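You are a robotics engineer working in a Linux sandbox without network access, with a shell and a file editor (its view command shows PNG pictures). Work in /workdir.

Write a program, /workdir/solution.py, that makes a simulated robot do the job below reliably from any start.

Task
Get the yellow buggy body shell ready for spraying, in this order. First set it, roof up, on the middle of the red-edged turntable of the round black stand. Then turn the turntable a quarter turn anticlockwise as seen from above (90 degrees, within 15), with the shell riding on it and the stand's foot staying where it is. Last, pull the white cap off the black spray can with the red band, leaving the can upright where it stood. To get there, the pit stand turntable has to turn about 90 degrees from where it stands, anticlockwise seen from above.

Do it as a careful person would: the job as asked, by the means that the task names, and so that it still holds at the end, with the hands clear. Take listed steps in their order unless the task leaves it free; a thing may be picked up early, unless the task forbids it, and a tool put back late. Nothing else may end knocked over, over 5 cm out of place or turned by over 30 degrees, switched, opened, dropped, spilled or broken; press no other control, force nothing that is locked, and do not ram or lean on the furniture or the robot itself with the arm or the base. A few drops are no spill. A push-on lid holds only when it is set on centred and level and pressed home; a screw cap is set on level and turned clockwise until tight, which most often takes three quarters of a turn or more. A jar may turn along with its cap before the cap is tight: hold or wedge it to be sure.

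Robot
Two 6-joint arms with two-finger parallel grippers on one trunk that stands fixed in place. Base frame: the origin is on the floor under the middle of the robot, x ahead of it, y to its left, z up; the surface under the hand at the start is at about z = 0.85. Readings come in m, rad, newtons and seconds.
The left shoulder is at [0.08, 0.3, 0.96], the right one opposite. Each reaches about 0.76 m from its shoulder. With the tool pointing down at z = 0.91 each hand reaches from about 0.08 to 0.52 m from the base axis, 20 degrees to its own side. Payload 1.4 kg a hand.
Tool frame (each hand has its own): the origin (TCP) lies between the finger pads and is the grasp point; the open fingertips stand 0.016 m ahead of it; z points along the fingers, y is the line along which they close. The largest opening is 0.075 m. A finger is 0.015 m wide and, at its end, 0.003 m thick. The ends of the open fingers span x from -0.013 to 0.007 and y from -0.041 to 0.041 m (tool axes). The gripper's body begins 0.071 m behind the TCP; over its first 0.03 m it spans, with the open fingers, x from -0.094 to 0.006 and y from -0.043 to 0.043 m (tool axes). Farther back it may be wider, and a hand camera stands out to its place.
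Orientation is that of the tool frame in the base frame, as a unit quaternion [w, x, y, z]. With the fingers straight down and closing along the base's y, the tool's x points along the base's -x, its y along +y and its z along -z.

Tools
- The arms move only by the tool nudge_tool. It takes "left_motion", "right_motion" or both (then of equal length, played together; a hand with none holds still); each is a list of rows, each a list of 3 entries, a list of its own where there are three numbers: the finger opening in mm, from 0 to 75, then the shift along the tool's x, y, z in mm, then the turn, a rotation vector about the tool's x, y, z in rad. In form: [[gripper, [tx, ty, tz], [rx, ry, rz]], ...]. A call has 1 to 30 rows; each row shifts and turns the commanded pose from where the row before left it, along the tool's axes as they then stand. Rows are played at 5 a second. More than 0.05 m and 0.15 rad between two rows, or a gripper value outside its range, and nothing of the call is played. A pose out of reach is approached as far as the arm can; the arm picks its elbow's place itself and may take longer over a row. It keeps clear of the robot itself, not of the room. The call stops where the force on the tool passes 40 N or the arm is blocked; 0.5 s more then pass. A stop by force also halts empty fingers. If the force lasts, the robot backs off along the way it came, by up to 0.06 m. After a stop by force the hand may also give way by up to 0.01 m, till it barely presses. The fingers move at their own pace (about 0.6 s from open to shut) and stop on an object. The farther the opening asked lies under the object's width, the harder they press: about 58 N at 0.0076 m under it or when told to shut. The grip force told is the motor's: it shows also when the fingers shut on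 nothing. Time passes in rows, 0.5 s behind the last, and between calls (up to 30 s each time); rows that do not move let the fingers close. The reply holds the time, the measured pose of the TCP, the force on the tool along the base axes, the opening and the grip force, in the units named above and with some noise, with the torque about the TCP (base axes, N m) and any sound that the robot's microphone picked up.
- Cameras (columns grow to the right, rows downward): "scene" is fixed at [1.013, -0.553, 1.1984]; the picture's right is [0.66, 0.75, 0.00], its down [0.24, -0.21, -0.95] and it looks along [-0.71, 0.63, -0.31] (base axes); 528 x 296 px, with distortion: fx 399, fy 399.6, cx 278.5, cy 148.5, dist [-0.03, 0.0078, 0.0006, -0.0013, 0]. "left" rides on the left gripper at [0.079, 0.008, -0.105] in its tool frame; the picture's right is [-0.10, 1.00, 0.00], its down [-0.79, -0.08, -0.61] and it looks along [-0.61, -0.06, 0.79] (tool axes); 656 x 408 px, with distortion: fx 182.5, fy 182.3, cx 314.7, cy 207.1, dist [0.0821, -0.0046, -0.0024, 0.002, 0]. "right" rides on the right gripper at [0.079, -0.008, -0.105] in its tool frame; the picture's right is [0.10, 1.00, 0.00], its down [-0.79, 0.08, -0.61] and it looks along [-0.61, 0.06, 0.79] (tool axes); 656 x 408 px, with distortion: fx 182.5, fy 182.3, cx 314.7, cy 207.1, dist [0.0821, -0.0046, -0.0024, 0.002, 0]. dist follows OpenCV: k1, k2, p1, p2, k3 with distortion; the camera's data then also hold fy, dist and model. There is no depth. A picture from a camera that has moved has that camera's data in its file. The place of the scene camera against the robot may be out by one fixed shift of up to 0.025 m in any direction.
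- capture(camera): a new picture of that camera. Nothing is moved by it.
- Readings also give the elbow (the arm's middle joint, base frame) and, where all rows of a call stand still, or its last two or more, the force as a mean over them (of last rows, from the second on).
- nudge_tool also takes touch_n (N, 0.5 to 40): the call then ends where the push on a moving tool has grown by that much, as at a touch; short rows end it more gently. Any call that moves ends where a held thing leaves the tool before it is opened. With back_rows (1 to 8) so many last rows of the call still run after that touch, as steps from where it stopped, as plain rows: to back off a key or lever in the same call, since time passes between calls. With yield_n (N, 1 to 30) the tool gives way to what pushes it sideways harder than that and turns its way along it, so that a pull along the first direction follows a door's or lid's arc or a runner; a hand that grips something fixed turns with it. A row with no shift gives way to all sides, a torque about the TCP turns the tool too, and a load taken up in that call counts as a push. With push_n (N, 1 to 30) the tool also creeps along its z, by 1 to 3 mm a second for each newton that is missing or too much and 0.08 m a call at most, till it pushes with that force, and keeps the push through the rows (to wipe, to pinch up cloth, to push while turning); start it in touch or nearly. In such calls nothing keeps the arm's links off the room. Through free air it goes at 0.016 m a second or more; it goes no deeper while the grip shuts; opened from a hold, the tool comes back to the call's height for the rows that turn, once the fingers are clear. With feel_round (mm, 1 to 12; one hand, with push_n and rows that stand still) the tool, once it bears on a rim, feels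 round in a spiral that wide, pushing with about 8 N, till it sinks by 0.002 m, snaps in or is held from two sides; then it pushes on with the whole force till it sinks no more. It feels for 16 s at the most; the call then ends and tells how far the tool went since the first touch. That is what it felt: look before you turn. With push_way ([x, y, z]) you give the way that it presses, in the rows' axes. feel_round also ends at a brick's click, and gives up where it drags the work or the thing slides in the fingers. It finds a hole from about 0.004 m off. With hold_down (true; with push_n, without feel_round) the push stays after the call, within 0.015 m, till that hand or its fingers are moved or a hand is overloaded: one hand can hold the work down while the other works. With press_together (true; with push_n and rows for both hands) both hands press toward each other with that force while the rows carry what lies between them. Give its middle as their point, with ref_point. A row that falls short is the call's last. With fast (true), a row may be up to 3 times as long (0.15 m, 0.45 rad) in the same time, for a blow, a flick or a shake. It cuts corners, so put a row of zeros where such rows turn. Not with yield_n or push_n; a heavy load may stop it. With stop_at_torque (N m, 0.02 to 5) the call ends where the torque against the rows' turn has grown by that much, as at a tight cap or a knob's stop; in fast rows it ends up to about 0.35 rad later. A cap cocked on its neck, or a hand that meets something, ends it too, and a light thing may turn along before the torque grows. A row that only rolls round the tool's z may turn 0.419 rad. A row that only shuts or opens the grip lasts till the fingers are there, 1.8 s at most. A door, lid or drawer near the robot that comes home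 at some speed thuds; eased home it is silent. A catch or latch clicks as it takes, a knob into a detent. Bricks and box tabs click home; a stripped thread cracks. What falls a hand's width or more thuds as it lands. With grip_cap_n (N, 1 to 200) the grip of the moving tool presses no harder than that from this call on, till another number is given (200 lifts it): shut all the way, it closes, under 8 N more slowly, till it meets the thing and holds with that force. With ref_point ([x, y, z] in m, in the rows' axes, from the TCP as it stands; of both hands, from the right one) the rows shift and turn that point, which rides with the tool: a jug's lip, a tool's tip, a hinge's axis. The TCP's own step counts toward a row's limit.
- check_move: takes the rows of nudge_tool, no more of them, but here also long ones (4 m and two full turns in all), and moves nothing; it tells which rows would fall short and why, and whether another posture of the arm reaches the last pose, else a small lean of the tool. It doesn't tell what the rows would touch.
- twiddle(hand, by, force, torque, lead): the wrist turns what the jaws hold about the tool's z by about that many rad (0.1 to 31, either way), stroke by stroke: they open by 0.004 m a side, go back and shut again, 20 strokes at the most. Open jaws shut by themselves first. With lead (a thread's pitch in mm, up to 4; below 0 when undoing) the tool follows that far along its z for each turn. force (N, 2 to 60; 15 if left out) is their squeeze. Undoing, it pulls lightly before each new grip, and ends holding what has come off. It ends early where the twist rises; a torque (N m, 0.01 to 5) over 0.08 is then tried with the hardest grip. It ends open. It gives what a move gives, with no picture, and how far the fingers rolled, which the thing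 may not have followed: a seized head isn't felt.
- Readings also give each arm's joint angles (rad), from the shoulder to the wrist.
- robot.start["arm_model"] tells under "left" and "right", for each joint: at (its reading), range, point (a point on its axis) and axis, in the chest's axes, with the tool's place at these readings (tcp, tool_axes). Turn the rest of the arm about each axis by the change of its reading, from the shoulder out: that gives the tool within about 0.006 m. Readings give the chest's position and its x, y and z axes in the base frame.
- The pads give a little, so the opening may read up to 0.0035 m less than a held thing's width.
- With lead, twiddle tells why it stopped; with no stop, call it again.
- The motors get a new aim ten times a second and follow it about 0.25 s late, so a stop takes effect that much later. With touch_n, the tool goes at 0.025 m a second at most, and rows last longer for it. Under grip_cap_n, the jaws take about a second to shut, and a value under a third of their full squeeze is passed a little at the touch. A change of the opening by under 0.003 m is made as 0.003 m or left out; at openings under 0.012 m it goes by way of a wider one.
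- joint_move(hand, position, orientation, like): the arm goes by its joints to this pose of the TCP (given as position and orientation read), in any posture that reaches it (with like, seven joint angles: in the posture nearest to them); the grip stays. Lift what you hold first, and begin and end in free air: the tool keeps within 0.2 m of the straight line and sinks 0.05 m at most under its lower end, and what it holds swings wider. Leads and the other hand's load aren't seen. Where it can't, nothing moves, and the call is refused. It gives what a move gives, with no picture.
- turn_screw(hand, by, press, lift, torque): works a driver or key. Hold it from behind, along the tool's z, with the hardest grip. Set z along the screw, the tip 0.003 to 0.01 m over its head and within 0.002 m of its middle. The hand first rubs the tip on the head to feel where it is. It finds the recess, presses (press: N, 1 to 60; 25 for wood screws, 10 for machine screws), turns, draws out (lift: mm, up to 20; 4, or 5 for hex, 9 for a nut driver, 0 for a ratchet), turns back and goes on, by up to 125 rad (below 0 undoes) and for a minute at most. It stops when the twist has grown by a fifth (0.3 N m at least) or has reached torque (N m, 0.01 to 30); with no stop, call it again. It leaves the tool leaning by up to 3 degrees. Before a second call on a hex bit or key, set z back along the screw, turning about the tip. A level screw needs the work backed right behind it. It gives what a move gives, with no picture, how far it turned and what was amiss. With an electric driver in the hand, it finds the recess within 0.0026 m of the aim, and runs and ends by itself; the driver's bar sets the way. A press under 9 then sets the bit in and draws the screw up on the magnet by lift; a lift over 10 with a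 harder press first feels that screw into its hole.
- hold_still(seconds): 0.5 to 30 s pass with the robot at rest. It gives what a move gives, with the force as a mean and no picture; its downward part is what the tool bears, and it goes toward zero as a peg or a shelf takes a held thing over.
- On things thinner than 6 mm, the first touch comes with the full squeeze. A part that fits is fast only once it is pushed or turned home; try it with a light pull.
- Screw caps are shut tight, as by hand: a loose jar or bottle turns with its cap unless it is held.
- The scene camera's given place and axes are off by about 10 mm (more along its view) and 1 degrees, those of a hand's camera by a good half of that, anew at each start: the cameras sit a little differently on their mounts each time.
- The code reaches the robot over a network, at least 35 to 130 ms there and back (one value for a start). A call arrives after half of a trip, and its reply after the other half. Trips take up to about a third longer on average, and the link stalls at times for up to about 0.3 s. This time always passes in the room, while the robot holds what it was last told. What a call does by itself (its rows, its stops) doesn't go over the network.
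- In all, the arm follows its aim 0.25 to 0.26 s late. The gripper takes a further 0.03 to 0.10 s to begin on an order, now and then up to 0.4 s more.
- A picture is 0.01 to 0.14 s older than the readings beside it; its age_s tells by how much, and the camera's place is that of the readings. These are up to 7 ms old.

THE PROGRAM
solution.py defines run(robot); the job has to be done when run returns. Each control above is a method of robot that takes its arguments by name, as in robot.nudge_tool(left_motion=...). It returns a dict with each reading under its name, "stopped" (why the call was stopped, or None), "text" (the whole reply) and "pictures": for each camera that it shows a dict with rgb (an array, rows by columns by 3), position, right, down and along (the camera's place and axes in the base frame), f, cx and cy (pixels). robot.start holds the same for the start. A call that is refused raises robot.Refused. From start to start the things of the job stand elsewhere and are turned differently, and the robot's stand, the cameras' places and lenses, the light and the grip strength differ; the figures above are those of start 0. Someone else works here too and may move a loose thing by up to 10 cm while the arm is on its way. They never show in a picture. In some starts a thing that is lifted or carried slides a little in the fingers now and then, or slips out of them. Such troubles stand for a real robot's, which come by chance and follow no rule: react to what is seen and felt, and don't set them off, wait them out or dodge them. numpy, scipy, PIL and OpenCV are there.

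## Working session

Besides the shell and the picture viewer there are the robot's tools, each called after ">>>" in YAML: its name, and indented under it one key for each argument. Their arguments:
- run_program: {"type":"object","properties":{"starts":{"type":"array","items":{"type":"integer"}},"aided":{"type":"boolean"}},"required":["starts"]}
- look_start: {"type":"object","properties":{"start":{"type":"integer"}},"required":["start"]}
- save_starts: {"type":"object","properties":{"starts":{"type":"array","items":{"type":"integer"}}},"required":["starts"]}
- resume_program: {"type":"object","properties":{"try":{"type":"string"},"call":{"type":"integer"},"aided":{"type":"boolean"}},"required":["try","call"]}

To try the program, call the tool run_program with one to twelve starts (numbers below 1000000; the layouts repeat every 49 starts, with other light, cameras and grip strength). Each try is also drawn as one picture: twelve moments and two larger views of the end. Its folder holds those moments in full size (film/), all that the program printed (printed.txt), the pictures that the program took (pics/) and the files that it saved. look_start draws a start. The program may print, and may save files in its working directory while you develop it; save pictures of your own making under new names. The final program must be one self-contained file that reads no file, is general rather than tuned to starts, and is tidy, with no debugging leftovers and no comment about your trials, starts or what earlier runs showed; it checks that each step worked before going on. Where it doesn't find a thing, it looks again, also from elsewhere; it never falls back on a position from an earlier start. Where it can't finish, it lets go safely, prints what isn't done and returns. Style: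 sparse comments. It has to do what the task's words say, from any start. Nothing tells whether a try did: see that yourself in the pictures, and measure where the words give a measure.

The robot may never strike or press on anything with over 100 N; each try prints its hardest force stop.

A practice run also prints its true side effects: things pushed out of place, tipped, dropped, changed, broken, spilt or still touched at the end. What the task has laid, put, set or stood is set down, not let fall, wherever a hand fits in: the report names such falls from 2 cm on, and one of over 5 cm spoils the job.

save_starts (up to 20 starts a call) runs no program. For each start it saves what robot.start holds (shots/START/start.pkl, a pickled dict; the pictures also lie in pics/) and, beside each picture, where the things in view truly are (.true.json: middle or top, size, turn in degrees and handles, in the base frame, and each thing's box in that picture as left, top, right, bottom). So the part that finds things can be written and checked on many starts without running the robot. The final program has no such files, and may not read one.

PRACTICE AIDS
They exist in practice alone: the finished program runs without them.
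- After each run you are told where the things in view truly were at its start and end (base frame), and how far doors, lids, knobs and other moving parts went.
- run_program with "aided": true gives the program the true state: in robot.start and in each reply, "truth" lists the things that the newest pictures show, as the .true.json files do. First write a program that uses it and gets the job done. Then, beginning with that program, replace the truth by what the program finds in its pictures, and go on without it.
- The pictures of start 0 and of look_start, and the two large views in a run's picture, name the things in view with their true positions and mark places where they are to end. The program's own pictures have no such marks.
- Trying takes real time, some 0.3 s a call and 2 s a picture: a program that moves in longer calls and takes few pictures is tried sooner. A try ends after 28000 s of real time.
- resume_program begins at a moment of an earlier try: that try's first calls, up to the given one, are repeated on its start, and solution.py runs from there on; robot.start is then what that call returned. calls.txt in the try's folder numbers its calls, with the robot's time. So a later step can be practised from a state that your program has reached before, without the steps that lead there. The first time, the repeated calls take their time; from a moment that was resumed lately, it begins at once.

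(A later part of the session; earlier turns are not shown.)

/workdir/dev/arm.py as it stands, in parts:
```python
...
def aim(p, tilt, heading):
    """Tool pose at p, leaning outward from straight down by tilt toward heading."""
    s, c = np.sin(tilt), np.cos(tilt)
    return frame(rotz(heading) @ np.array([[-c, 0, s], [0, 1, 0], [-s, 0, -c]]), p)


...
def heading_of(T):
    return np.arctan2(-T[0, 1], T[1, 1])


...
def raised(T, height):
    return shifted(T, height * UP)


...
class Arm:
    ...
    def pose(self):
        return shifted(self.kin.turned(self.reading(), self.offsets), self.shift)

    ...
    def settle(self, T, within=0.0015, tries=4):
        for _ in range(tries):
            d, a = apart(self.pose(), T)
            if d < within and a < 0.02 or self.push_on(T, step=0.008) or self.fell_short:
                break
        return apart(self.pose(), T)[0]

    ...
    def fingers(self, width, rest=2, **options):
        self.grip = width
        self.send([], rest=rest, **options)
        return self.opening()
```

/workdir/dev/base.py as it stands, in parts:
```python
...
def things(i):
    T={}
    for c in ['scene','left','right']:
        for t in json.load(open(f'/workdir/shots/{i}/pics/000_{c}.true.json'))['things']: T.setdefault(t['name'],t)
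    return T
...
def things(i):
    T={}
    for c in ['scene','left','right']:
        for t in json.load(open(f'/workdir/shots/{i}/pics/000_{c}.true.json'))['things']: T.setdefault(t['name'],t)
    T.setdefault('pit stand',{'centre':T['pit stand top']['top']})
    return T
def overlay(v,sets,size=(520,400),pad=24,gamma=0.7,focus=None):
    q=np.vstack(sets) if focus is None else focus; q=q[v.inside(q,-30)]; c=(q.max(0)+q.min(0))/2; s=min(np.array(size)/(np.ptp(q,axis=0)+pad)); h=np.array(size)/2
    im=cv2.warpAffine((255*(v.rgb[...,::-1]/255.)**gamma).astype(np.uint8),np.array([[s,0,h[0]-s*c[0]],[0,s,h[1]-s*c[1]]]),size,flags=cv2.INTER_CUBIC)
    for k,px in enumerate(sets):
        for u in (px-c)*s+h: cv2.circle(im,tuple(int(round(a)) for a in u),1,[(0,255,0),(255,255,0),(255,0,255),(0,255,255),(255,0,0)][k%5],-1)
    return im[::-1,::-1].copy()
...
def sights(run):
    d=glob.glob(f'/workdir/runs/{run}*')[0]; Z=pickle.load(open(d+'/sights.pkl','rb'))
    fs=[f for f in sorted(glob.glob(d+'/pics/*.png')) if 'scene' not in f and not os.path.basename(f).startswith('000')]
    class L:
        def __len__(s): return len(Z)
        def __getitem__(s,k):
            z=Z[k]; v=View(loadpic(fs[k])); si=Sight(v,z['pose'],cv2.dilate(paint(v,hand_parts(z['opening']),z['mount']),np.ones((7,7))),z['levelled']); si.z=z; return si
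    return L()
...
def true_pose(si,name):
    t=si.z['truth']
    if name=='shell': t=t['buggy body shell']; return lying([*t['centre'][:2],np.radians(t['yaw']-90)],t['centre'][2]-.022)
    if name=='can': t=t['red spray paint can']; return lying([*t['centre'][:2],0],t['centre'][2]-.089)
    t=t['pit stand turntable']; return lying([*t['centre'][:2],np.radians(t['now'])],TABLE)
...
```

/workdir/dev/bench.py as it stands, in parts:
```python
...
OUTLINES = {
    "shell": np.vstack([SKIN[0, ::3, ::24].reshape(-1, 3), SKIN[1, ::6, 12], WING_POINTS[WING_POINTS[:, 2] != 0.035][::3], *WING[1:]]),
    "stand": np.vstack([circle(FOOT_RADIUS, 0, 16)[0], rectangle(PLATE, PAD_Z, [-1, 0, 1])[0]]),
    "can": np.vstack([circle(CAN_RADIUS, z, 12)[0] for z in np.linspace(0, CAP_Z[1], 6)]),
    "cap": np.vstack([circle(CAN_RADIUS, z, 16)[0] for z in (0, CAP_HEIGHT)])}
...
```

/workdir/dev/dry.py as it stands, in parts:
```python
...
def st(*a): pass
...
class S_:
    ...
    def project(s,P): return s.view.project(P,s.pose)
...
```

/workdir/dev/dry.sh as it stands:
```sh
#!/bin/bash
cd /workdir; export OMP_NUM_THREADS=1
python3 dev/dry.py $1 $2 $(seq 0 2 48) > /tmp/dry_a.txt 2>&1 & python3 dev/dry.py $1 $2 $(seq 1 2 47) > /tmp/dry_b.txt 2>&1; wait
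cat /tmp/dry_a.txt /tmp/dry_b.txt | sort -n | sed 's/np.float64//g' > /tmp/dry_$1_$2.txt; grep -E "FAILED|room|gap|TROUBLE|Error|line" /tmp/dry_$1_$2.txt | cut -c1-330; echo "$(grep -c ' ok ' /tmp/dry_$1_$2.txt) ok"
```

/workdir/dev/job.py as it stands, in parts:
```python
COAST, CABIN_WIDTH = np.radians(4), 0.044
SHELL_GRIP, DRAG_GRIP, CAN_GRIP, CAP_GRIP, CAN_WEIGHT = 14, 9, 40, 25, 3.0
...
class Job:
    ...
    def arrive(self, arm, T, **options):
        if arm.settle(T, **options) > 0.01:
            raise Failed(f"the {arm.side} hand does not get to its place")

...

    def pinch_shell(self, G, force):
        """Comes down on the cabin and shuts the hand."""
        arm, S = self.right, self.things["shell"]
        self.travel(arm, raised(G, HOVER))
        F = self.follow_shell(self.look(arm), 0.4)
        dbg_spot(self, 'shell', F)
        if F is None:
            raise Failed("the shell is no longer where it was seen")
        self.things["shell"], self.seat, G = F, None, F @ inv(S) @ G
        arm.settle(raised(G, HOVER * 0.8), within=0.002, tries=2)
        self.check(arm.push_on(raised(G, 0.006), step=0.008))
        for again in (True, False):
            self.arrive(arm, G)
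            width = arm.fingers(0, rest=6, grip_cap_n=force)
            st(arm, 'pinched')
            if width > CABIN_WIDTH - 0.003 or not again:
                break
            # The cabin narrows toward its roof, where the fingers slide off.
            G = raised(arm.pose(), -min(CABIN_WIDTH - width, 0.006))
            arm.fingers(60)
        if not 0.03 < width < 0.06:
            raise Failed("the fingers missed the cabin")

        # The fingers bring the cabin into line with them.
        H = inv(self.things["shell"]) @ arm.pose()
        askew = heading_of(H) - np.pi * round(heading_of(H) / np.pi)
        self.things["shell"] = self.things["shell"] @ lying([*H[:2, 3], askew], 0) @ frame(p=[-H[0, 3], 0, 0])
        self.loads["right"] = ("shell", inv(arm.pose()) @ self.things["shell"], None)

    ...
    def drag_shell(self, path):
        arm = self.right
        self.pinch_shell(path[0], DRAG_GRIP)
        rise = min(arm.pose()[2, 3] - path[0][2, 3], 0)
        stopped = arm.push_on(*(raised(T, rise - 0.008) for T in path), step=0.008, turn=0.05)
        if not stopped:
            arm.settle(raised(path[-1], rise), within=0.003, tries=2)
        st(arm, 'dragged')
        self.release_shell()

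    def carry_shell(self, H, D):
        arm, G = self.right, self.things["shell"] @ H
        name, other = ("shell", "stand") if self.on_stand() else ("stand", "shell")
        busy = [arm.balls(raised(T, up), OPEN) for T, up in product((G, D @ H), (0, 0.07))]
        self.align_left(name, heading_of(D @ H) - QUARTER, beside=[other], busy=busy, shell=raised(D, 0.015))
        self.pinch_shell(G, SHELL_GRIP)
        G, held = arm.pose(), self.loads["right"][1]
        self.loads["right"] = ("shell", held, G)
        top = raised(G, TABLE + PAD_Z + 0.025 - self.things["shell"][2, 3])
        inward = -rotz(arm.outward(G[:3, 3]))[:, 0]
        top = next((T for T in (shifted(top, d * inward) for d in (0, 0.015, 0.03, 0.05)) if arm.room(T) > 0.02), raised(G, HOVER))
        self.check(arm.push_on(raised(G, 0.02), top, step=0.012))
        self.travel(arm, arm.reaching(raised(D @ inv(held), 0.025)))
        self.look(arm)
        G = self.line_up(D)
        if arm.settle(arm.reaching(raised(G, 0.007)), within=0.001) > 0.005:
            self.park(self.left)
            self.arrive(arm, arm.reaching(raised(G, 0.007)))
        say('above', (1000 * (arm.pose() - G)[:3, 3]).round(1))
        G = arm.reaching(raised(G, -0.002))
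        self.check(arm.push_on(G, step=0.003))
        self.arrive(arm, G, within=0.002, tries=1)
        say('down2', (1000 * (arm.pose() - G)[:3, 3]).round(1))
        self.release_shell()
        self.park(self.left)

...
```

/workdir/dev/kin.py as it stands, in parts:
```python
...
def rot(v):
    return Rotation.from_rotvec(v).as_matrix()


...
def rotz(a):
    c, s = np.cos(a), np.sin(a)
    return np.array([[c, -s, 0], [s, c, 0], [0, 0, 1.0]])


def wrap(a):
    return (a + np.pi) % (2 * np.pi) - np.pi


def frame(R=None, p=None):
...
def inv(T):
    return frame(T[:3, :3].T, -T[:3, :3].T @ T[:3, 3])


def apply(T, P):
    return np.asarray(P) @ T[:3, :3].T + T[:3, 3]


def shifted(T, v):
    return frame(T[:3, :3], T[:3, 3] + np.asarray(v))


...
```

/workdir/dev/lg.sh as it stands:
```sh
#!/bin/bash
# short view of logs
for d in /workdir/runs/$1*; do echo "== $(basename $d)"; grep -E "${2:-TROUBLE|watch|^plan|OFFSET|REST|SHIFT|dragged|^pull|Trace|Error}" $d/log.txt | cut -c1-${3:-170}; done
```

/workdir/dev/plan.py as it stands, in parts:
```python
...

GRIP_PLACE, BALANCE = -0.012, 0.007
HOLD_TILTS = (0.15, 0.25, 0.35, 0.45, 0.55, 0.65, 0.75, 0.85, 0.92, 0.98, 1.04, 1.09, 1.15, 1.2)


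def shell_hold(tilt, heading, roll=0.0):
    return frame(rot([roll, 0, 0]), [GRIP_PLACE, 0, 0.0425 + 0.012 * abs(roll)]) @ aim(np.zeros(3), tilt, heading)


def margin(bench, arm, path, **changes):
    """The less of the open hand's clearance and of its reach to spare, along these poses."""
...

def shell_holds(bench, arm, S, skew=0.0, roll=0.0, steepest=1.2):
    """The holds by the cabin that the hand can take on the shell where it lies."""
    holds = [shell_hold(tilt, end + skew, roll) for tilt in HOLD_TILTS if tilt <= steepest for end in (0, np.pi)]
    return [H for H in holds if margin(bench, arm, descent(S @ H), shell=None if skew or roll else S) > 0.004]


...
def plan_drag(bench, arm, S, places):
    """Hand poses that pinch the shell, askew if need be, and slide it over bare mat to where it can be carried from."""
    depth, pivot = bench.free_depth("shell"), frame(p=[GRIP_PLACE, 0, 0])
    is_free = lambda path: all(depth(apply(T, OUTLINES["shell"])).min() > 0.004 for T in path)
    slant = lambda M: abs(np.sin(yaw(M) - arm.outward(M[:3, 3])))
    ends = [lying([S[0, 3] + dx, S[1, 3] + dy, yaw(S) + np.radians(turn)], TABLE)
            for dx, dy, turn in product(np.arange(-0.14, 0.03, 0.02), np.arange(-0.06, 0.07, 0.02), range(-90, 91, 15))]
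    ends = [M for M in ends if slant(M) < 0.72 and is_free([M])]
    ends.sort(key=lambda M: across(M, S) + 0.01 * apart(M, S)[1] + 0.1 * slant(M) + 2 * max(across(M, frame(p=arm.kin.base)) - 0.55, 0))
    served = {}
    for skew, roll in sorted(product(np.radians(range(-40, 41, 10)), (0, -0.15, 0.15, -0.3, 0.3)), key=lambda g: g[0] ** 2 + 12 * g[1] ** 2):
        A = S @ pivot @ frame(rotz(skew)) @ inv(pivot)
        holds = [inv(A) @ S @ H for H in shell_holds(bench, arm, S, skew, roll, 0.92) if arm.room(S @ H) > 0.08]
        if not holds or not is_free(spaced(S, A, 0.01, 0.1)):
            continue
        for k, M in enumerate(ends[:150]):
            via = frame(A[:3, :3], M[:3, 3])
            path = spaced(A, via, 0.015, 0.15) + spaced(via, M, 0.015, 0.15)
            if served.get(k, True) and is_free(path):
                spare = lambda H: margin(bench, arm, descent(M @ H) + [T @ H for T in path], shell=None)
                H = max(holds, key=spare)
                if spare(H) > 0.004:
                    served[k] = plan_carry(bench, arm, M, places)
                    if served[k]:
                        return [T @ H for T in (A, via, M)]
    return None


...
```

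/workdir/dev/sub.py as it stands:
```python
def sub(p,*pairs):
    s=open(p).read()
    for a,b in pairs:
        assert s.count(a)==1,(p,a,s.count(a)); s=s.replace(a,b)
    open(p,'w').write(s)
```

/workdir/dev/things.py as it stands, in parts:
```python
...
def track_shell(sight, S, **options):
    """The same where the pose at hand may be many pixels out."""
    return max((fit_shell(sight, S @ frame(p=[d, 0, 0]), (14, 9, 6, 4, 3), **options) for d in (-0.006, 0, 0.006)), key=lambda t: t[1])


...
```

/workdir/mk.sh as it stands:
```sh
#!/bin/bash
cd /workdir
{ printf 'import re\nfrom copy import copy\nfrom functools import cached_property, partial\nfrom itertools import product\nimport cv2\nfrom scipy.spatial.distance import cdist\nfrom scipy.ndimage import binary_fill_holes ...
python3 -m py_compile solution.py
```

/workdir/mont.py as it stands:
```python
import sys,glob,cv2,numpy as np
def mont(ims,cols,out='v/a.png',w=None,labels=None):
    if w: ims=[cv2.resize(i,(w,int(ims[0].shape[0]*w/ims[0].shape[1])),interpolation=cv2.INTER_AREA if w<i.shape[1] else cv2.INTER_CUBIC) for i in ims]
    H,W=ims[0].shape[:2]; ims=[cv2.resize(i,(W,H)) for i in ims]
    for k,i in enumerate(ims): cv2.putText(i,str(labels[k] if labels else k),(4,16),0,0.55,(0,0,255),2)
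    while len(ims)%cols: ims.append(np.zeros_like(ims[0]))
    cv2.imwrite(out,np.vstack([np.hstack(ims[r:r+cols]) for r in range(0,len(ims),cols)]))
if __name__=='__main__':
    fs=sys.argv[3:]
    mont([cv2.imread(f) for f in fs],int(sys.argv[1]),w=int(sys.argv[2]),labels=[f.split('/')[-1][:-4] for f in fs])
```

>>> run_program:
  starts: [146,113]
  aided: true

```text
start 146: the program ran to its end; ended at 211 s after 162 calls; force stops 0; side effects: none; picture: runs/037_start146/film.png
truly, at the start (base frame, m): buggy body shell middle [0.596, -0.289, 0.872], turned 175.0 degrees; pit stand top top [0.57, -0.05, 0.902], turned -90.0 degrees; pit stand turntable middle [0.57, -0.05, 0.897], turned to -0.0 degrees (shut 0.0, open 360.0); red spray paint can middle [0.502, 0.197, 0.939], turned -58.0 degrees; lid middle [0.502, 0.197, 1.023], turned -58.0 degrees; pit stand middle [0.57, -0.05, 0.871], turned -90.0 degrees; kitchen scale tare button middle [0.704, 0.185, 0.869], slid to -0.0 (shut 0.0, open 0.002); ribbed front wheel middle [0.738, -0.352, 0.877], turned -3.0 degrees; front suspension arm middle [0.736, -0.386, 0.875], turned to -0.1 degrees (shut -2.0, open 11.0); front suspension arm middle [0.738, -0.463, 0.875], turned to -0.1 degrees (shut -2.0, open 11.0); steering bellcrank middle [0.764, -0.414, 0.872], turned to -0.0 degrees (shut -25.0, open 25.0); steering bellcrank middle [0.765, -0.434, 0.872], turned to -0.0 degrees (shut -25.0, open 25.0); tie rod middle [0.755, -0.468, 0.877], slid to -0.0 (shut -0.007, open 0.007); ribbed front wheel middle [0.74, -0.5, 0.877], turned 0.0 degrees; servo tester switch middle [0.772, -0.161, 0.868], slid to 0.0 (shut 0.0, open 0.008); pliers middle [0.688, 0.008, 0.858],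 turned -84.0 degrees
truly, at the end (base frame, m): buggy body shell middle [0.622, -0.323, 0.872], turned 50.0 degrees; pit stand top top [0.57, -0.05, 0.902], turned -90.0 degrees; pit stand turntable middle [0.57, -0.05, 0.897], turned to -0.0 degrees (shut 0.0, open 360.0); red spray paint can middle [0.502, 0.197, 0.939], turned -58.0 degrees; wheel nut middle [0.741, -0.344, 0.878], turned -1.0 degrees; ribbed front wheel middle [0.741, -0.352, 0.877], turned -1.0 degrees; front suspension arm middle [0.739, -0.386, 0.876], turned to -0.9 degrees (shut -2.0, open 11.0); steering bellcrank middle [0.768, -0.414, 0.873], turned to 1.3 degrees (shut -25.0, open 25.0); front suspension arm middle [0.742, -0.463, 0.876], turned to -1.0 degrees (shut -2.0, open 11.0); steering bellcrank middle [0.769, -0.434, 0.873], turned to 1.3 degrees (shut -25.0, open 25.0); tie rod middle [0.759, -0.468, 0.877], slid to 0.0004 (shut -0.007, open 0.007); servo lead middle [0.817, -0.384, 0.872]; servo tester switch middle [0.772, -0.161, 0.868], slid to 0.0 (shut 0.0, open 0.008); ribbed front wheel middle [0.744, -0.501, 0.877], turned 2.0 degrees; servo tester knob middle [0.789, -0.165, 0.872], turned to -0.0 degrees (shut -70.0, open 70.0); servo tester middle [0.79, -0.165, 0.86], turned -90.0 degrees
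truly, parts that move: pit stand turntable turns from 0 (shut) to 360 (open) degrees: -0 at the start, -0 to -0 on the way, -0 at the end; kitchen scale tare button slides from 0 (shut) to 2 (open) mm: -0 at the start, -0 to -0 on the way, -0 at the end; front suspension arm turns from -2 (shut) to 11 (open) degrees: -0.1 at the start, -0.1 to -0.1 on the way, -0.1 at the end; front suspension arm turns from -2 (shut) to 11 (open) degrees: -0.1 at the start, -0.1 to -0.1 on the way, -0.1 at the end; steering bellcrank turns from -25 (shut) to 25 (open) degrees: -0 at the start, -0 to -0 on the way, -0 at the end; steering bellcrank turns from -25 (shut) to 25 (open) degrees: -0 at the start, -0 to -0 on the way, -0 at the end; tie rod slides from -7 (shut) to 7 (open) mm: -0 at the start, -0 to 0.4 on the way, 0.4 at the end; servo tester switch slides from 0 (shut) to 8 (open) mm: 0 at the start, 0 to 0 on the way, 0 at the end
end 0 back 0 deep 0 F 9 skew -20: z 1.4 lead 3.0 -> 8.8 w 0.0 turned 0 tilt 0 | then w 0.0 turned 0 tilt 0 
end 0 back 0 deep 0 F 9 skew -30: z -1.1 lead -4.7 -> 4.4 w 40.1 turned -14 tilt 0 | then w 27.9 turned 0 tilt 0 ng left the tool; th
end 0 back 0.006 deep 0 F 9 skew -20: z -0.5 lead -7.3 -> -1.7 w 46.6 turned -4 tilt 0 | then w 43.9 turned -35 tilt 0 
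end 0 back 0.006 deep 0 F 9 skew -30: z -1.2 lead -4.8 -> 0.9 w 44.0 turned -12 tilt 0 | then w 7.7 turned -31 tilt 0 ng left the tool; th
end 0 back 0 deep 1 F 9 skew 20: z -7.3 lead -5.2 -> -0.8 w 42.2 turned 7 tilt 0 | then w 23.1 turned 7 tilt 0 ng left the tool; th
end 0 back 0 deep 1 F 9 skew -30: z -5.5 lead -9.0 -> -2.0 w 43.5 turned -14 tilt 0 | then w 23.1 turned -11 tilt 0 ng left the tool; th
end 0 back 0.006 deep 1 F 9 skew 20: z -7.5 lead -3.3 -> -3.0 w 46.7 turned 5 tilt 0 | then w 43.5 turned 35 tilt 0 
end 0 back 0.006 deep 1 F 9 skew -30: z -7.6 lead -4.4 -> -2.4 w 45.4 turned -13 tilt 0 | then w 42.2 turned -35 tilt 0 
end 0 back 0.006 deep 1 F 5 skew 20: z -5.8 lead -1.7 -> -3.4 w 47.8 turned 4 tilt 0 | then w 42.8 turned 35 tilt 0 
end 0 back 0.006 deep 1 F 5 skew -30: z -4.3 lead -3.6 -> -3.1 w 46.1 turned -13 tilt 0 | then w 43.7 turned -36 tilt 0

start 113: the program ran to its end; ended at 222 s after 147 calls; force stops 0; side effects: none; picture: runs/037_start113/film.png
truly, at the start (base frame, m): buggy body shell middle [0.524, -0.259, 0.872], turned -110.0 degrees; pit stand top top [0.52, 0.0, 0.902], turned -90.0 degrees; pit stand turntable middle [0.52, 0.0, 0.897], turned to -0.0 degrees (shut 0.0, open 360.0); red spray paint can middle [0.439, 0.251, 0.939], turned -129.0 degrees; lid middle [0.439, 0.251, 1.023], turned -129.0 degrees; kitchen scale tare button middle [0.654, 0.235, 0.869], slid to -0.0 (shut 0.0, open 0.002); kitchen scale middle [0.74, 0.29, 0.859], turned -90.0 degrees; pliers middle [0.638, 0.058, 0.858], turned -84.0 degrees; steering knuckle middle [0.688, -0.308, 0.877], turned to -0.0 degrees (shut -25.0, open 25.0); front suspension arm middle [0.686, -0.336, 0.875], turned to -0.1 degrees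 (shut -2.0, open 11.0); ribbed front wheel middle [0.688, -0.302, 0.877], turned -3.0 degrees; pit stand middle [0.52, 0.0, 0.871], turned -90.0 degrees; front suspension arm middle [0.688, -0.413, 0.875], turned to -0.1 degrees (shut -2.0, open 11.0); ribbed front wheel middle [0.69, -0.45, 0.877], turned 0.0 degrees; tie rod middle [0.705, -0.418, 0.877], slid to -0.0 (shut -0.007, open 0.007); drag link middle [0.728, -0.392, 0.879], slid to -0.0 (shut -0.006, open 0.006)
truly, at the end (base frame, m): buggy body shell middle [0.548, -0.264, 0.872], turned -123.0 degrees; pit stand top top [0.52, 0.0, 0.902], turned -90.0 degrees; pit stand turntable middle [0.52, 0.0, 0.897], turned to -0.0 degrees (shut 0.0, open 360.0); red spray paint can middle [0.439, 0.251, 0.939], turned -129.0 degrees; wheel nut middle [0.688, -0.293, 0.878], turned -3.0 degrees; ribbed front wheel middle [0.688, -0.302, 0.877], turned -3.0 degrees; steering knuckle middle [0.688, -0.308, 0.877], turned to -0.0 degrees (shut -25.0, open 25.0); front suspension arm middle [0.686, -0.336, 0.875], turned to -0.1 degrees (shut -2.0, open 11.0); lid middle [0.439, 0.251, 1.023], turned -129.0 degrees; front suspension arm middle [0.688, -0.413, 0.875], turned to -0.1 degrees (shut -2.0, open 11.0); tie rod middle [0.705, -0.418, 0.877], slid to -0.0 (shut -0.007, open 0.007); drag link middle [0.728, -0.392, 0.879], slid to -0.0 (shut -0.006, open 0.006); servo horn middle [0.739, -0.385, 0.873], turned to -0.0 degrees (shut -30.0, open 30.0); servo lead middle [0.763, -0.334, 0.872]; ribbed front wheel middle [0.69, -0.45, 0.877], turned 0.0 degrees; servo tester knob middle [0.739, -0.115, 0.872], turned to -0.0 degrees (shut -70.0, open 70.0)
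truly, parts that move: pit stand turntable turns from 0 (shut) to 360 (open) degrees: -0 at the start, -0 to -0 on the way, -0 at the end; kitchen scale tare button slides from 0 (shut) to 2 (open) mm: -0 at the start, -0 to -0 on the way, -0 at the end; steering knuckle turns from -25 (shut) to 25 (open) degrees: -0 at the start, -0 to -0 on the way, -0 at the end; front suspension arm turns from -2 (shut) to 11 (open) degrees: -0.1 at the start, -0.1 to -0.1 on the way, -0.1 at the end; front suspension arm turns from -2 (shut) to 11 (open) degrees: -0.1 at the start, -0.1 to -0.1 on the way, -0.1 at the end; tie rod slides from -7 (shut) to 7 (open) mm: -0 at the start, -0 to -0 on the way, -0 at the end; drag link slides from -6 (shut) to 6 (open) mm: -0 at the start, -0 to -0 on the way, -0 at the end; servo horn turns from -30 (shut) to 30 (open) degrees: -0 at the start, -0 to -0 on the way, -0 at the end
end 3 back 0 deep 0 F 9 skew 20: z -1.2 lead -2.1 -> 1.5 w 43.0 turned 3 tilt 0 | then w 0.0 turned 34 tilt 0 ng left the tool; th
end 3 back 0 deep 0 F 9 skew -30: z -0.3 lead -3.6 -> 1.8 w 43.5 turned -9 tilt 0 | then w 4.8 turned -28 tilt 0 ng left the tool; th
end 3 back 0.006 deep 0 F 9 skew 20: z -1.3 lead -2.3 -> 0.2 w 43.0 turned 4 tilt 0 | then w 41.5 turned 34 tilt 0 
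end 3 back 0.006 deep 0 F 9 skew -30: z -0.4 lead -1.9 -> 1.9 w 41.1 turned -10 tilt 0 | then w 10.9 turned -18 tilt 0 ng left the tool; th
end 3 back 0 deep 1 F 9 skew 20: z -7.8 lead -4.0 -> -4.0 w 47.3 turned 4 tilt 0 | then w 45.1 turned 35 tilt 0 
end 3 back 0 deep 1 F 9 skew -30: z -7.5 lead -2.8 -> -2.4 w 46.7 turned -10 tilt 0 | then w 43.2 turned -36 tilt 0 
end 3 back 0.006 deep 1 F 9 skew 20: z -8.0 lead -2.7 -> -4.3 w 46.9 turned 4 tilt 0 | then w 43.9 turned 36 tilt 0 
end 3 back 0.006 deep 1 F 9 skew -30: z -7.9 lead -4.0 -> -2.9 w 45.2 turned -12 tilt 0 | then w 43.2 turned -35 tilt 0 
end 3 back 0.006 deep 1 F 5 skew 20: z -7.1 lead -3.2 -> -4.8 w 49.0 turned 4 tilt 0 | then w 42.0 turned 34 tilt 0 
end 3 back 0.006 deep 1 F 5 skew -30: z -8.1 lead -3.2 -> -2.6 w 45.4 turned -12 tilt 0 | then w 40.5 turned -35 tilt 0
```

```bash
cd /workdir && cat > /tmp/e3.py <<'EOF'
exec(open('/workdir/dev/sub.py').read())
sub('/workdir/dev/plan.py',
("GRIP_PLACE, BALANCE = -0.012, 0.007\n","GRIP_PLACE, DRAG_PLACE, BALANCE = -0.012, -0.018, 0.007\nALIGNING = 0.1  # shutting fingers turn the lying shell into line with them by about this much at most\n"),
('''def shell_hold(tilt, heading, roll=0.0):
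    return frame(rot([roll, 0, 0]), [GRIP_PLACE, 0, 0.0425 + 0.012 * abs(roll)]) @ aim(np.zeros(3), tilt, heading)


''',''),
('''def shell_holds(bench, arm, S, skew=0.0, roll=0.0, steepest=1.2):''','''def shell_holds(bench, arm, S, place=GRIP_PLACE, skew=0.0, roll=0.0, steepest=1.2):'''),
('''    holds = [shell_hold(tilt, end + skew, roll) for tilt in HOLD_TILTS if tilt <= steepest for end in (0, np.pi)]
''','''    cabin = frame(rot([roll, 0, 0]), [place, 0, 0.0425 + 0.012 * abs(roll)])
    holds = [cabin @ aim(np.zeros(3), tilt, end + skew) for tilt in HOLD_TILTS if tilt <= steepest for end in (0, np.pi)]
'''),
("frame(p=[GRIP_PLACE, 0, 0])\n    is_free","frame(p=[DRAG_PLACE, 0, 0])\n    is_free"),
("A = S @ pivot @ frame(rotz(skew)) @ inv(pivot)","A = S @ pivot @ frame(rotz(np.clip(skew, -ALIGNING, ALIGNING))) @ inv(pivot)"),
("shell_holds(bench, arm, S, skew, roll, 0.92)","shell_holds(bench, arm, S, DRAG_PLACE, skew, roll, 0.92)"),
)
sub('/workdir/dev/job.py',
("def pinch_shell(self, G, force):","def pinch_shell(self, G, force, deeper):"),
('''        for again in (True, False):
            self.arrive(arm, G)
            width = arm.fingers(0, rest=6, grip_cap_n=force)
            st(arm, 'pinched')
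            if width > CABIN_WIDTH - 0.003 or not again:
                break
            # The cabin narrows toward its roof, where the fingers slide off.
            G = raised(arm.pose(), -min(CABIN_WIDTH - width, 0.006))
            arm.fingers(60)
''','''        self.arrive(arm, G)
        # The cabin narrows toward its roof, where the fingers slide off.
        for depth in (deeper, deeper + 0.005):
            if depth > deeper:
                arm.fingers(70)
            arm.settle(raised(G, -depth), within=0.001, tries=2)
            width = arm.fingers(0, rest=6, grip_cap_n=force)
            st(arm, f'pinched dz {1000 * (arm.pose() - G)[2, 3]:.1f}')
            if width > CABIN_WIDTH - 0.003:
                break
'''),
('''
        # The fingers bring the cabin into line with them.
        H = inv(self.things["shell"]) @ arm.pose()
        askew = heading_of(H) - np.pi * round(heading_of(H) / np.pi)
''','''        H = inv(self.things["shell"]) @ arm.pose()
        askew = np.clip(wrap(2 * heading_of(H)) / 2, -ALIGNING, ALIGNING)
'''),
("self.pinch_shell(path[0], DRAG_GRIP)","self.pinch_shell(path[0], DRAG_GRIP, 0.008)"),
("raised(T, rise - 0.008) for T in path","raised(T, rise - 0.002) for T in path"),
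("self.pinch_shell(G, SHELL_GRIP)","self.pinch_shell(G, SHELL_GRIP, 0.002)"),
)
EOF
python3 /tmp/e3.py && ./mk.sh job && dev/dry.sh 2 - ; dev/lg.sh 036_start111 "TROUBLE|^plan|SHIFT|^pull|can (up|over|down)|took|truth|track|holds" 190;  dev/lg.sh 036_start139 "TROUBLE|^plan|SHIFT|OFFSET|REST|push|costs" 150
```

```text
13  ok 226s cpu 9 gap ((0.002), 'right', ['survey', 'rise']) ['SHIFT [-0.045 -0.045]']
41  ok 209s cpu 13 room ((-0.01), 'left', ['survey', 'travel'], 27, array([0.301, 0.299, 1.129]), 44) ['SHIFT [0.   0.03]']
49 ok
== 036_start111
plan [49. 50.] None
SHIFT [-0.045 -0.03 ]
track [-3.1  7. ] lean [-0.3 -0.3]
track [0.  2.2] lean [-0.6  0.1]
took left t 133.0 p [0.5442 0.2763 0.9622] lead [ 2.4  0.7 -3. ] F [-3.4  0.1  0.3] op 0.065 
can up left t 137.3 p [0.5456 0.2672 0.9665] lead [ 6.9  0.4 32.2] F [ 1.5  0.7 -4.4] op 0.065 
  truth [([0.544, 0.264, 0.943], 1), ([0.545, 0.264, 1.026], 1)]
can over left t 141.4 p [0.5005 0.2367 0.965 ] lead [ 7.3 -0.4 29.5] F [-1.  -0.3 -1.6] op 0.065 
  truth [([0.499, 0.234, 0.941], 0), ([0.5, 0.234, 1.025], 0)]
can down left t 145.3 p [0.5022 0.2363 0.9626] lead [ 3.5  0.9 -3.4] F [-7.6 -0.1  3.9] op 0.065 
  truth [([0.5, 0.233, 0.94], 1), ([0.502, 0.233, 1.023], 1)]
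  truth [([0.498, 0.234, 0.939], 0), ([0.498, 0.234, 1.023], 0)]
holds [-56.  70.  80.]
track [ 3.6 -2.1] lean [ 0.1 -0.4]
track [-1.6 -0.4] lean [-0.   0.1]
track [-8.   5.2] lean [-0.5  0.1]
track [0.3 2.1] lean [-0.3 -0.5]
took left t 182.9 p [0.4955 0.248  0.9611] lead [ 1.  -2.1  2. ] F [-3.   0.2 -1.1] op 0.0654 
took right t 190.7 p [0.5039 0.2376 1.0316] lead [ 2.2  0.4 -6.6] F [2.2 1.2 2.2] op 0.0642 
pull 0 False right t 195.5 p [0.5044 0.2371 1.0337] lead [ 0.9  2.6 45.7] F [-1.  -1.9 -4.4] op 0.0642 
pull 0.08 False right t 196.8 p [0.5049 0.2364 1.0336] lead [ 0.4  3.3 45.8] F [-7.2 -7.5 -6.8] op 0.0642 
pull -0.08 True right t 198.6 p [0.5085 0.2418 1.0669] lead [-2.4 -1.3 12.2] F [7.  6.4 1.4] op 0.0642 
  truth [([0.499, 0.234, 0.939], 0), ([0.504, 0.24, 1.057], 9)]
  truth [([0.498, 0.23, 0.939], 0), ([0.443, 0.134, 0.925], 26)]
  truth [([0.498, 0.23, 0.939], 0), ([0.437, 0.129, 0.883], 13)]
  truth [([0.498, 0.23, 0.939], 0), ([0.432, 0.123, 0.876], 0)]
can up left t 226.6 p [0.5022 0.238  0.9706] lead [ 6.7  0.9 26.5] F [-2.2 -2.  -7.8] op 0.0654 
  truth [([0.497, 0.23, 0.948], 0), ([0.432, 0.123, 0.876], 0)]
can over left t 230.0 p [0.5488 0.2666 0.9704] lead [ 5.8  1.9 19.6] F [-4.5 -0.8 -1.6] op 0.0654 
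  truth [([0.544, 0.257, 0.949], 0), ([0.432, 0.123, 0.876], 0)]
can down left t 233.7 p [0.5464 0.2652 0.9611] lead [ 5.2  2.5 -3.8] F [-1.3  1.7  3.1] op 0.0654 
  truth [([0.541, 0.256, 0.939], 0), ([0.432, 0.123, 0.876], 0)]
  truth [([0.54, 0.257, 0.939], 0), ([0.432, 0.123, 0.876], 0)]
track [-4.7  7.5] lean [-0.2 -0. ]
track [0.6 1.6] lean [-0.4 -0.1]
took left t 256.6 p [0.5493 0.2621 0.9619] lead [ 1.  -0.7 -0.5] F [-3.1  0.7  0.8] op 0.0648 
can up left t 261.0 p [0.5524 0.2527 0.9659] lead [ 5.1 -0.1 32.7] F [ 2.7  0.6 -5. ] op 0.0648 
  truth [([0.539, 0.257, 0.943], 1), ([0.432, 0.123, 0.876], 0)]
can over left t 263.7 p [0.5458 0.2662 0.9644] lead [ 5.6  2.  30.1] F [ 0.3  0.3 -3.7] op 0.0648 
  truth [([0.533, 0.268, 0.941], 1), ([0.432, 0.123, 0.876], 0)]
can down left t 267.8 p [0.5465 0.265  0.9621] lead [ 4.3  4.1 -2.6] F [-3.4  0.   1.9] op 0.0648 
  truth [([0.533, 0.269, 0.94], 1), ([0.432, 0.123, 0.876], 0)]
  truth [([0.519, 0.273, 0.939], 0), ([0.432, 0.123, 0.876], 0)]
track [ 3.  -4.6] lean [-0.1  0.3]
track [-0.7  1.3] lean [-0.1 -0.4]
took left t 289.8 p [0.5285 0.2706 0.9603] lead [-0.3 -2.   0.6] F [-4.  -1.3  0.2] op 0.065 
can up left t 293.9 p [0.5249 0.2742 0.9647] lead [ 5.5 -0.1 32.1] F [ 1.3  0.  -4.3] op 0.065 
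  truth [([0.517, 0.272, 0.943], 0), ([0.432, 0.123, 0.876], 0)]
can over left t 296.8 p [0.5468 0.268  0.9629] lead [ 7.9 -0.2 29.4] F [-4.5 -0.5 -3.6] op 0.065 
  truth [([0.539, 0.266, 0.942], 1), ([0.432, 0.123, 0.876], 0)]
can down left t 299.2 p [0.5474 0.2687 0.9604] lead [ 0.5 -0.3 -0.1] F [-3.4 -1.6  2.9] op 0.065 
  truth [([0.54, 0.266, 0.94], 0), ([0.432, 0.123, 0.876], 0)]
  truth [([0.539, 0.266, 0.939], 0), ([0.432, 0.123, 0.876], 0)]
== 036_start139
TROUBLE a move was stopped: stopped in row 7 (left hand): the force on the tool passed its limit at 40 N (the readings are from after the stop); the c
plan [  56. -127.] None
OFFSET [-14.5 -10.5]
TRUE OFFSET [-16.2 -10.1] rel 52 tilt 0
plan [  53. -129.] None
OFFSET [-7.2 -2. ]
TRUE OFFSET [-8.7 -2.1] rel 50 tilt 0
REST 92.3
costs 4.7103135673441425 inf True
push right [ 52. -10. -10. -10. -10.   5.  20.  35.  35.  35.]
  push err [1.4 0.8 1. ] F [-5.  -2.4  0.7] finger at 142.5
  push err [ 0.2 -0.5 -2.2] F [ 0.4  0.4 -2.9] finger at 155.2
  push err [-1.  -1.  -0.2] F [ 6.7  5.8 -0.3] finger at 167.3
  push err [-0.6 -0.5  0.1] F [5.2 3.7 0. ] finger at -177.9
  push err [-0.3  0.6 -0.4] F [-0.7  0.4 -1.8] finger at -163.2
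  push err [ 1.6 -0.4  8.1] F [-8.4 -1.8  0.2] finger at -148.4
  push err [ 1.2 -1.3 -5.3] F [-3.1 -0.5  1. ] finger at -136.3
OFFSET [-9.  -2.8]
TRUE OFFSET [-8.9 -2.3] rel 48 tilt 0
REST -11.8
costs 9.079961174694755 inf True
push right [52. 65. 65. 65. 65.]
  push err [ 1.4 -2.5  0.3] F [-5.9 -0.1  0.8] finger at -100.6
  push err [-2.9 -1.  -7.4] F [-0.4 -1.  -2.1] finger at -107.1
OFFSET [-8.6 -2.3]
TRUE OFFSET [-9. -3.] rel 48 tilt 0
REST -2.2
OFFSET [-8.6 -2.4]
TRUE OFFSET [-9. -3.] rel 48 tilt 0
```

```bash
cd /workdir && sed -n '/the shell is not set/,/^REST/p' runs/036_start139/log.txt | cut -c1-210 | head -36
```

```text
===== the shell is not set on the turntable 37.4
#5 look right lev True area 0.040 True miss [-6.6  0.2 -0.6 -0.1] dq [-0.3  1.2 -0.1  1.7  0.5  0. ] [6.3 5.5 2.5]
  spot stand [ 0.6219 -0.0992  0.8499] 2.6 | err [1.9 0.8] 2.6 tilt 0
  spot can [0.5886 0.0469 0.8503] -0.0 | err [4.6 4.9] -0.0 tilt 0
#6 look right lev True area 0.043 True miss [ 4.4 -0.2  0.1 -0. ] dq [-0.2  0.6 -0.1  2.2  0.7  0.1] [8.5 4.6 2.1]
  spot shell [ 0.6332 -0.3136  0.85  ] 121.7 | err [2.2 1.4] 0.7 tilt 0
plan [  56. -127.] None
#7 look left lev True area 0.037 True miss [-1.   1.4 -0.3  1.1] dq [-1.  -0.3  0.2 -0.7  0.  -1.1] [-13.3  -6.5  -2. ]
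  spot stand [ 0.6164 -0.0968  0.85  ] 1.1 | err [-3.6  3.2] 1.1 tilt 0
#8 look right lev True area 0.016 True miss [-2.9 -0.5 -1.5  1.1] dq [ 1.2  0.9 -0.1  1.6  1.4  1.1] [ 5.8 -7.9  2.3]
follow share 0.74 shift [ 0.2 -0.2  0.2] 0.3
  spot shell [ 0.6333 -0.3133  0.85  ] 122.0 | err [2.3 1.7] 1.0 tilt 0
pinched right t 67.5 p [ 0.6407 -0.3233  0.8963] lead [1.1 0.8 1.2] F [2.9 0.1 0.4] op 0.0392 
pinched right t 72.7 p [ 0.6405 -0.3233  0.8928] lead [ 1.   0.3 -1.7] F [-3.5 -1.2  0.4] op 0.0419 
#9 look right lev True area 0.022 True miss [-4.1  0.7 -0.5 -0.3] dq [ 0.4  1.1 -0.1  1.2  0.8  0.8] [ 2.3 -1.5  2.3]
#10 look left lev True area 0.038 True miss [-0.8  0.2 -0.   0.1] dq [-1.1 -0.2  0.2 -0.8 -0.  -1.1] [-8.3 -9.3 -1.9]
  watch op 0.0419 share 0.78 [[20, 36], [18, 20]] stand [0.4 0.1] miss [-9.3  9.9  0.3] [-2.5  0.9  0.1] | true [-2.1  4.8  2.6] tilt 1 yaw -0.8
#11 look left lev True area 0.038 True miss [-0.5  0.2 -0.   0.1] dq [-1.1 -0.2  0.2 -0.8 -0.  -1.2] [-8.6 -9.6 -1.9]
  watch op 0.0419 share 0.72 [[17, 31], [17, 20]] stand [0.4 0.4] miss [-9.6  6.3  0.1] [-1.9 -0.3  0. ] | true [2.  4.3 0.9] tilt 1 yaw -0.7
#12 look left lev True area 0.038 True miss [-0.4  0.1 -0.   0.1] dq [-1.2 -0.2  0.1 -0.8 -0.  -1.2] [-8.7 -9.7 -1.9]
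  watch op 0.0419 share 0.85 [[21, 36], [17, 20]] stand [0.4 0.2] miss [-2.1 11.  -0. ] [-2.1  0.4 -0.3] | true [9.1 6.6 0.4] tilt 1 yaw -0.5
above [ 0.5  0.6 10.6]
down2 [ 0.7 -1.2 -0. ]
#13 look right lev True area 0.048 True miss [ 1.4 -0.5 -0.  -0.9] dq [ 0.2  0.9 -0.1  1.6  1.1  0.7] [2.8 1.3 2.1]
  spot shell [ 0.6179 -0.1173  0.902 ] -128.3 | err [-0.1  1.7] -0.3 tilt 0
  spot stand [ 0.6186 -0.0994  0.85  ] 2.6 | err [-1.4  0.6] 2.9 tilt 0
counts [[8, 15], [7, 11]] dyaw -2.9 match 0.94 398
  spot can MISS
OFFSET [-14.5 -10.5]
TRUE OFFSET [-16.2 -10.1] rel 52 tilt 0
plan [  53. -129.] None
#14 look left lev True area 0.046 True miss [ 1.5  0.2  0.3 -0.1] dq [-1.1 -0.3  0.1 -0.5 -0.1 -1.1] [ -7.8 -10.   -1.9]
  spot shell [ 0.6198 -0.1199  0.902 ] -127.7 | err [ 1.8 -0.9] 0.3 tilt 0
#15 look right lev True area 0.031 True miss [-3.   0.6 -0.1  0.2] dq [ 0.3  1.2 -0.1  1.3  0.9  0.8] [ 2.4 -0.8  2.4]
follow share 0.79 shift [ 1.4  0.6 -1.2] 0.7
  spot shell [ 0.6175 -0.1188  0.902 ] -127.6 | err [-0.5  0.2] 0.4 tilt 0
```

```bash
cd /workdir && python3 - <<'EOF'
exec(open('dev/base.py').read())
Z=sights('036_start139'); ims=[]
for k in (10,11,12):
    si=Z[k]; S=true_pose(si,'shell'); S=shifted(S,[.0019,.0008,0])
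    F,share=track_shell(si,S,sigma=(0.01, 0.01, 0.003, 0.05, 0.05, 0.05)); print(si.pose[:3,3],(inv(S)@F)[:3,3]*1000,share, si.z['truth']['buggy body shell']['centre'])
    ims.append(overlay(si.view,[si.project(apply(S,OUTLINES['shell'])),si.project(apply(F,OUTLINES['shell'])),si.project(apply(true_pose(si,'stand'),OUTLINES['stand']))],size=(520,400),pad=40))
mont(ims,3)
EOF
```

```text
[ 0.3395 -0.0157  0.9887] [-2.2032  6.5422 -0.309 ] 0.6666666666666666 [0.621, -0.106, 0.942]
[ 0.3395 -0.0157  0.9887] [-1.6334  6.2018  0.416 ] 0.6847826086956522 [0.618, -0.111, 0.933]
[ 0.3395 -0.0158  0.9888] [-9.7501  8.7495 -1.0827] 0.7204301075268817 [0.614, -0.117, 0.94]
```

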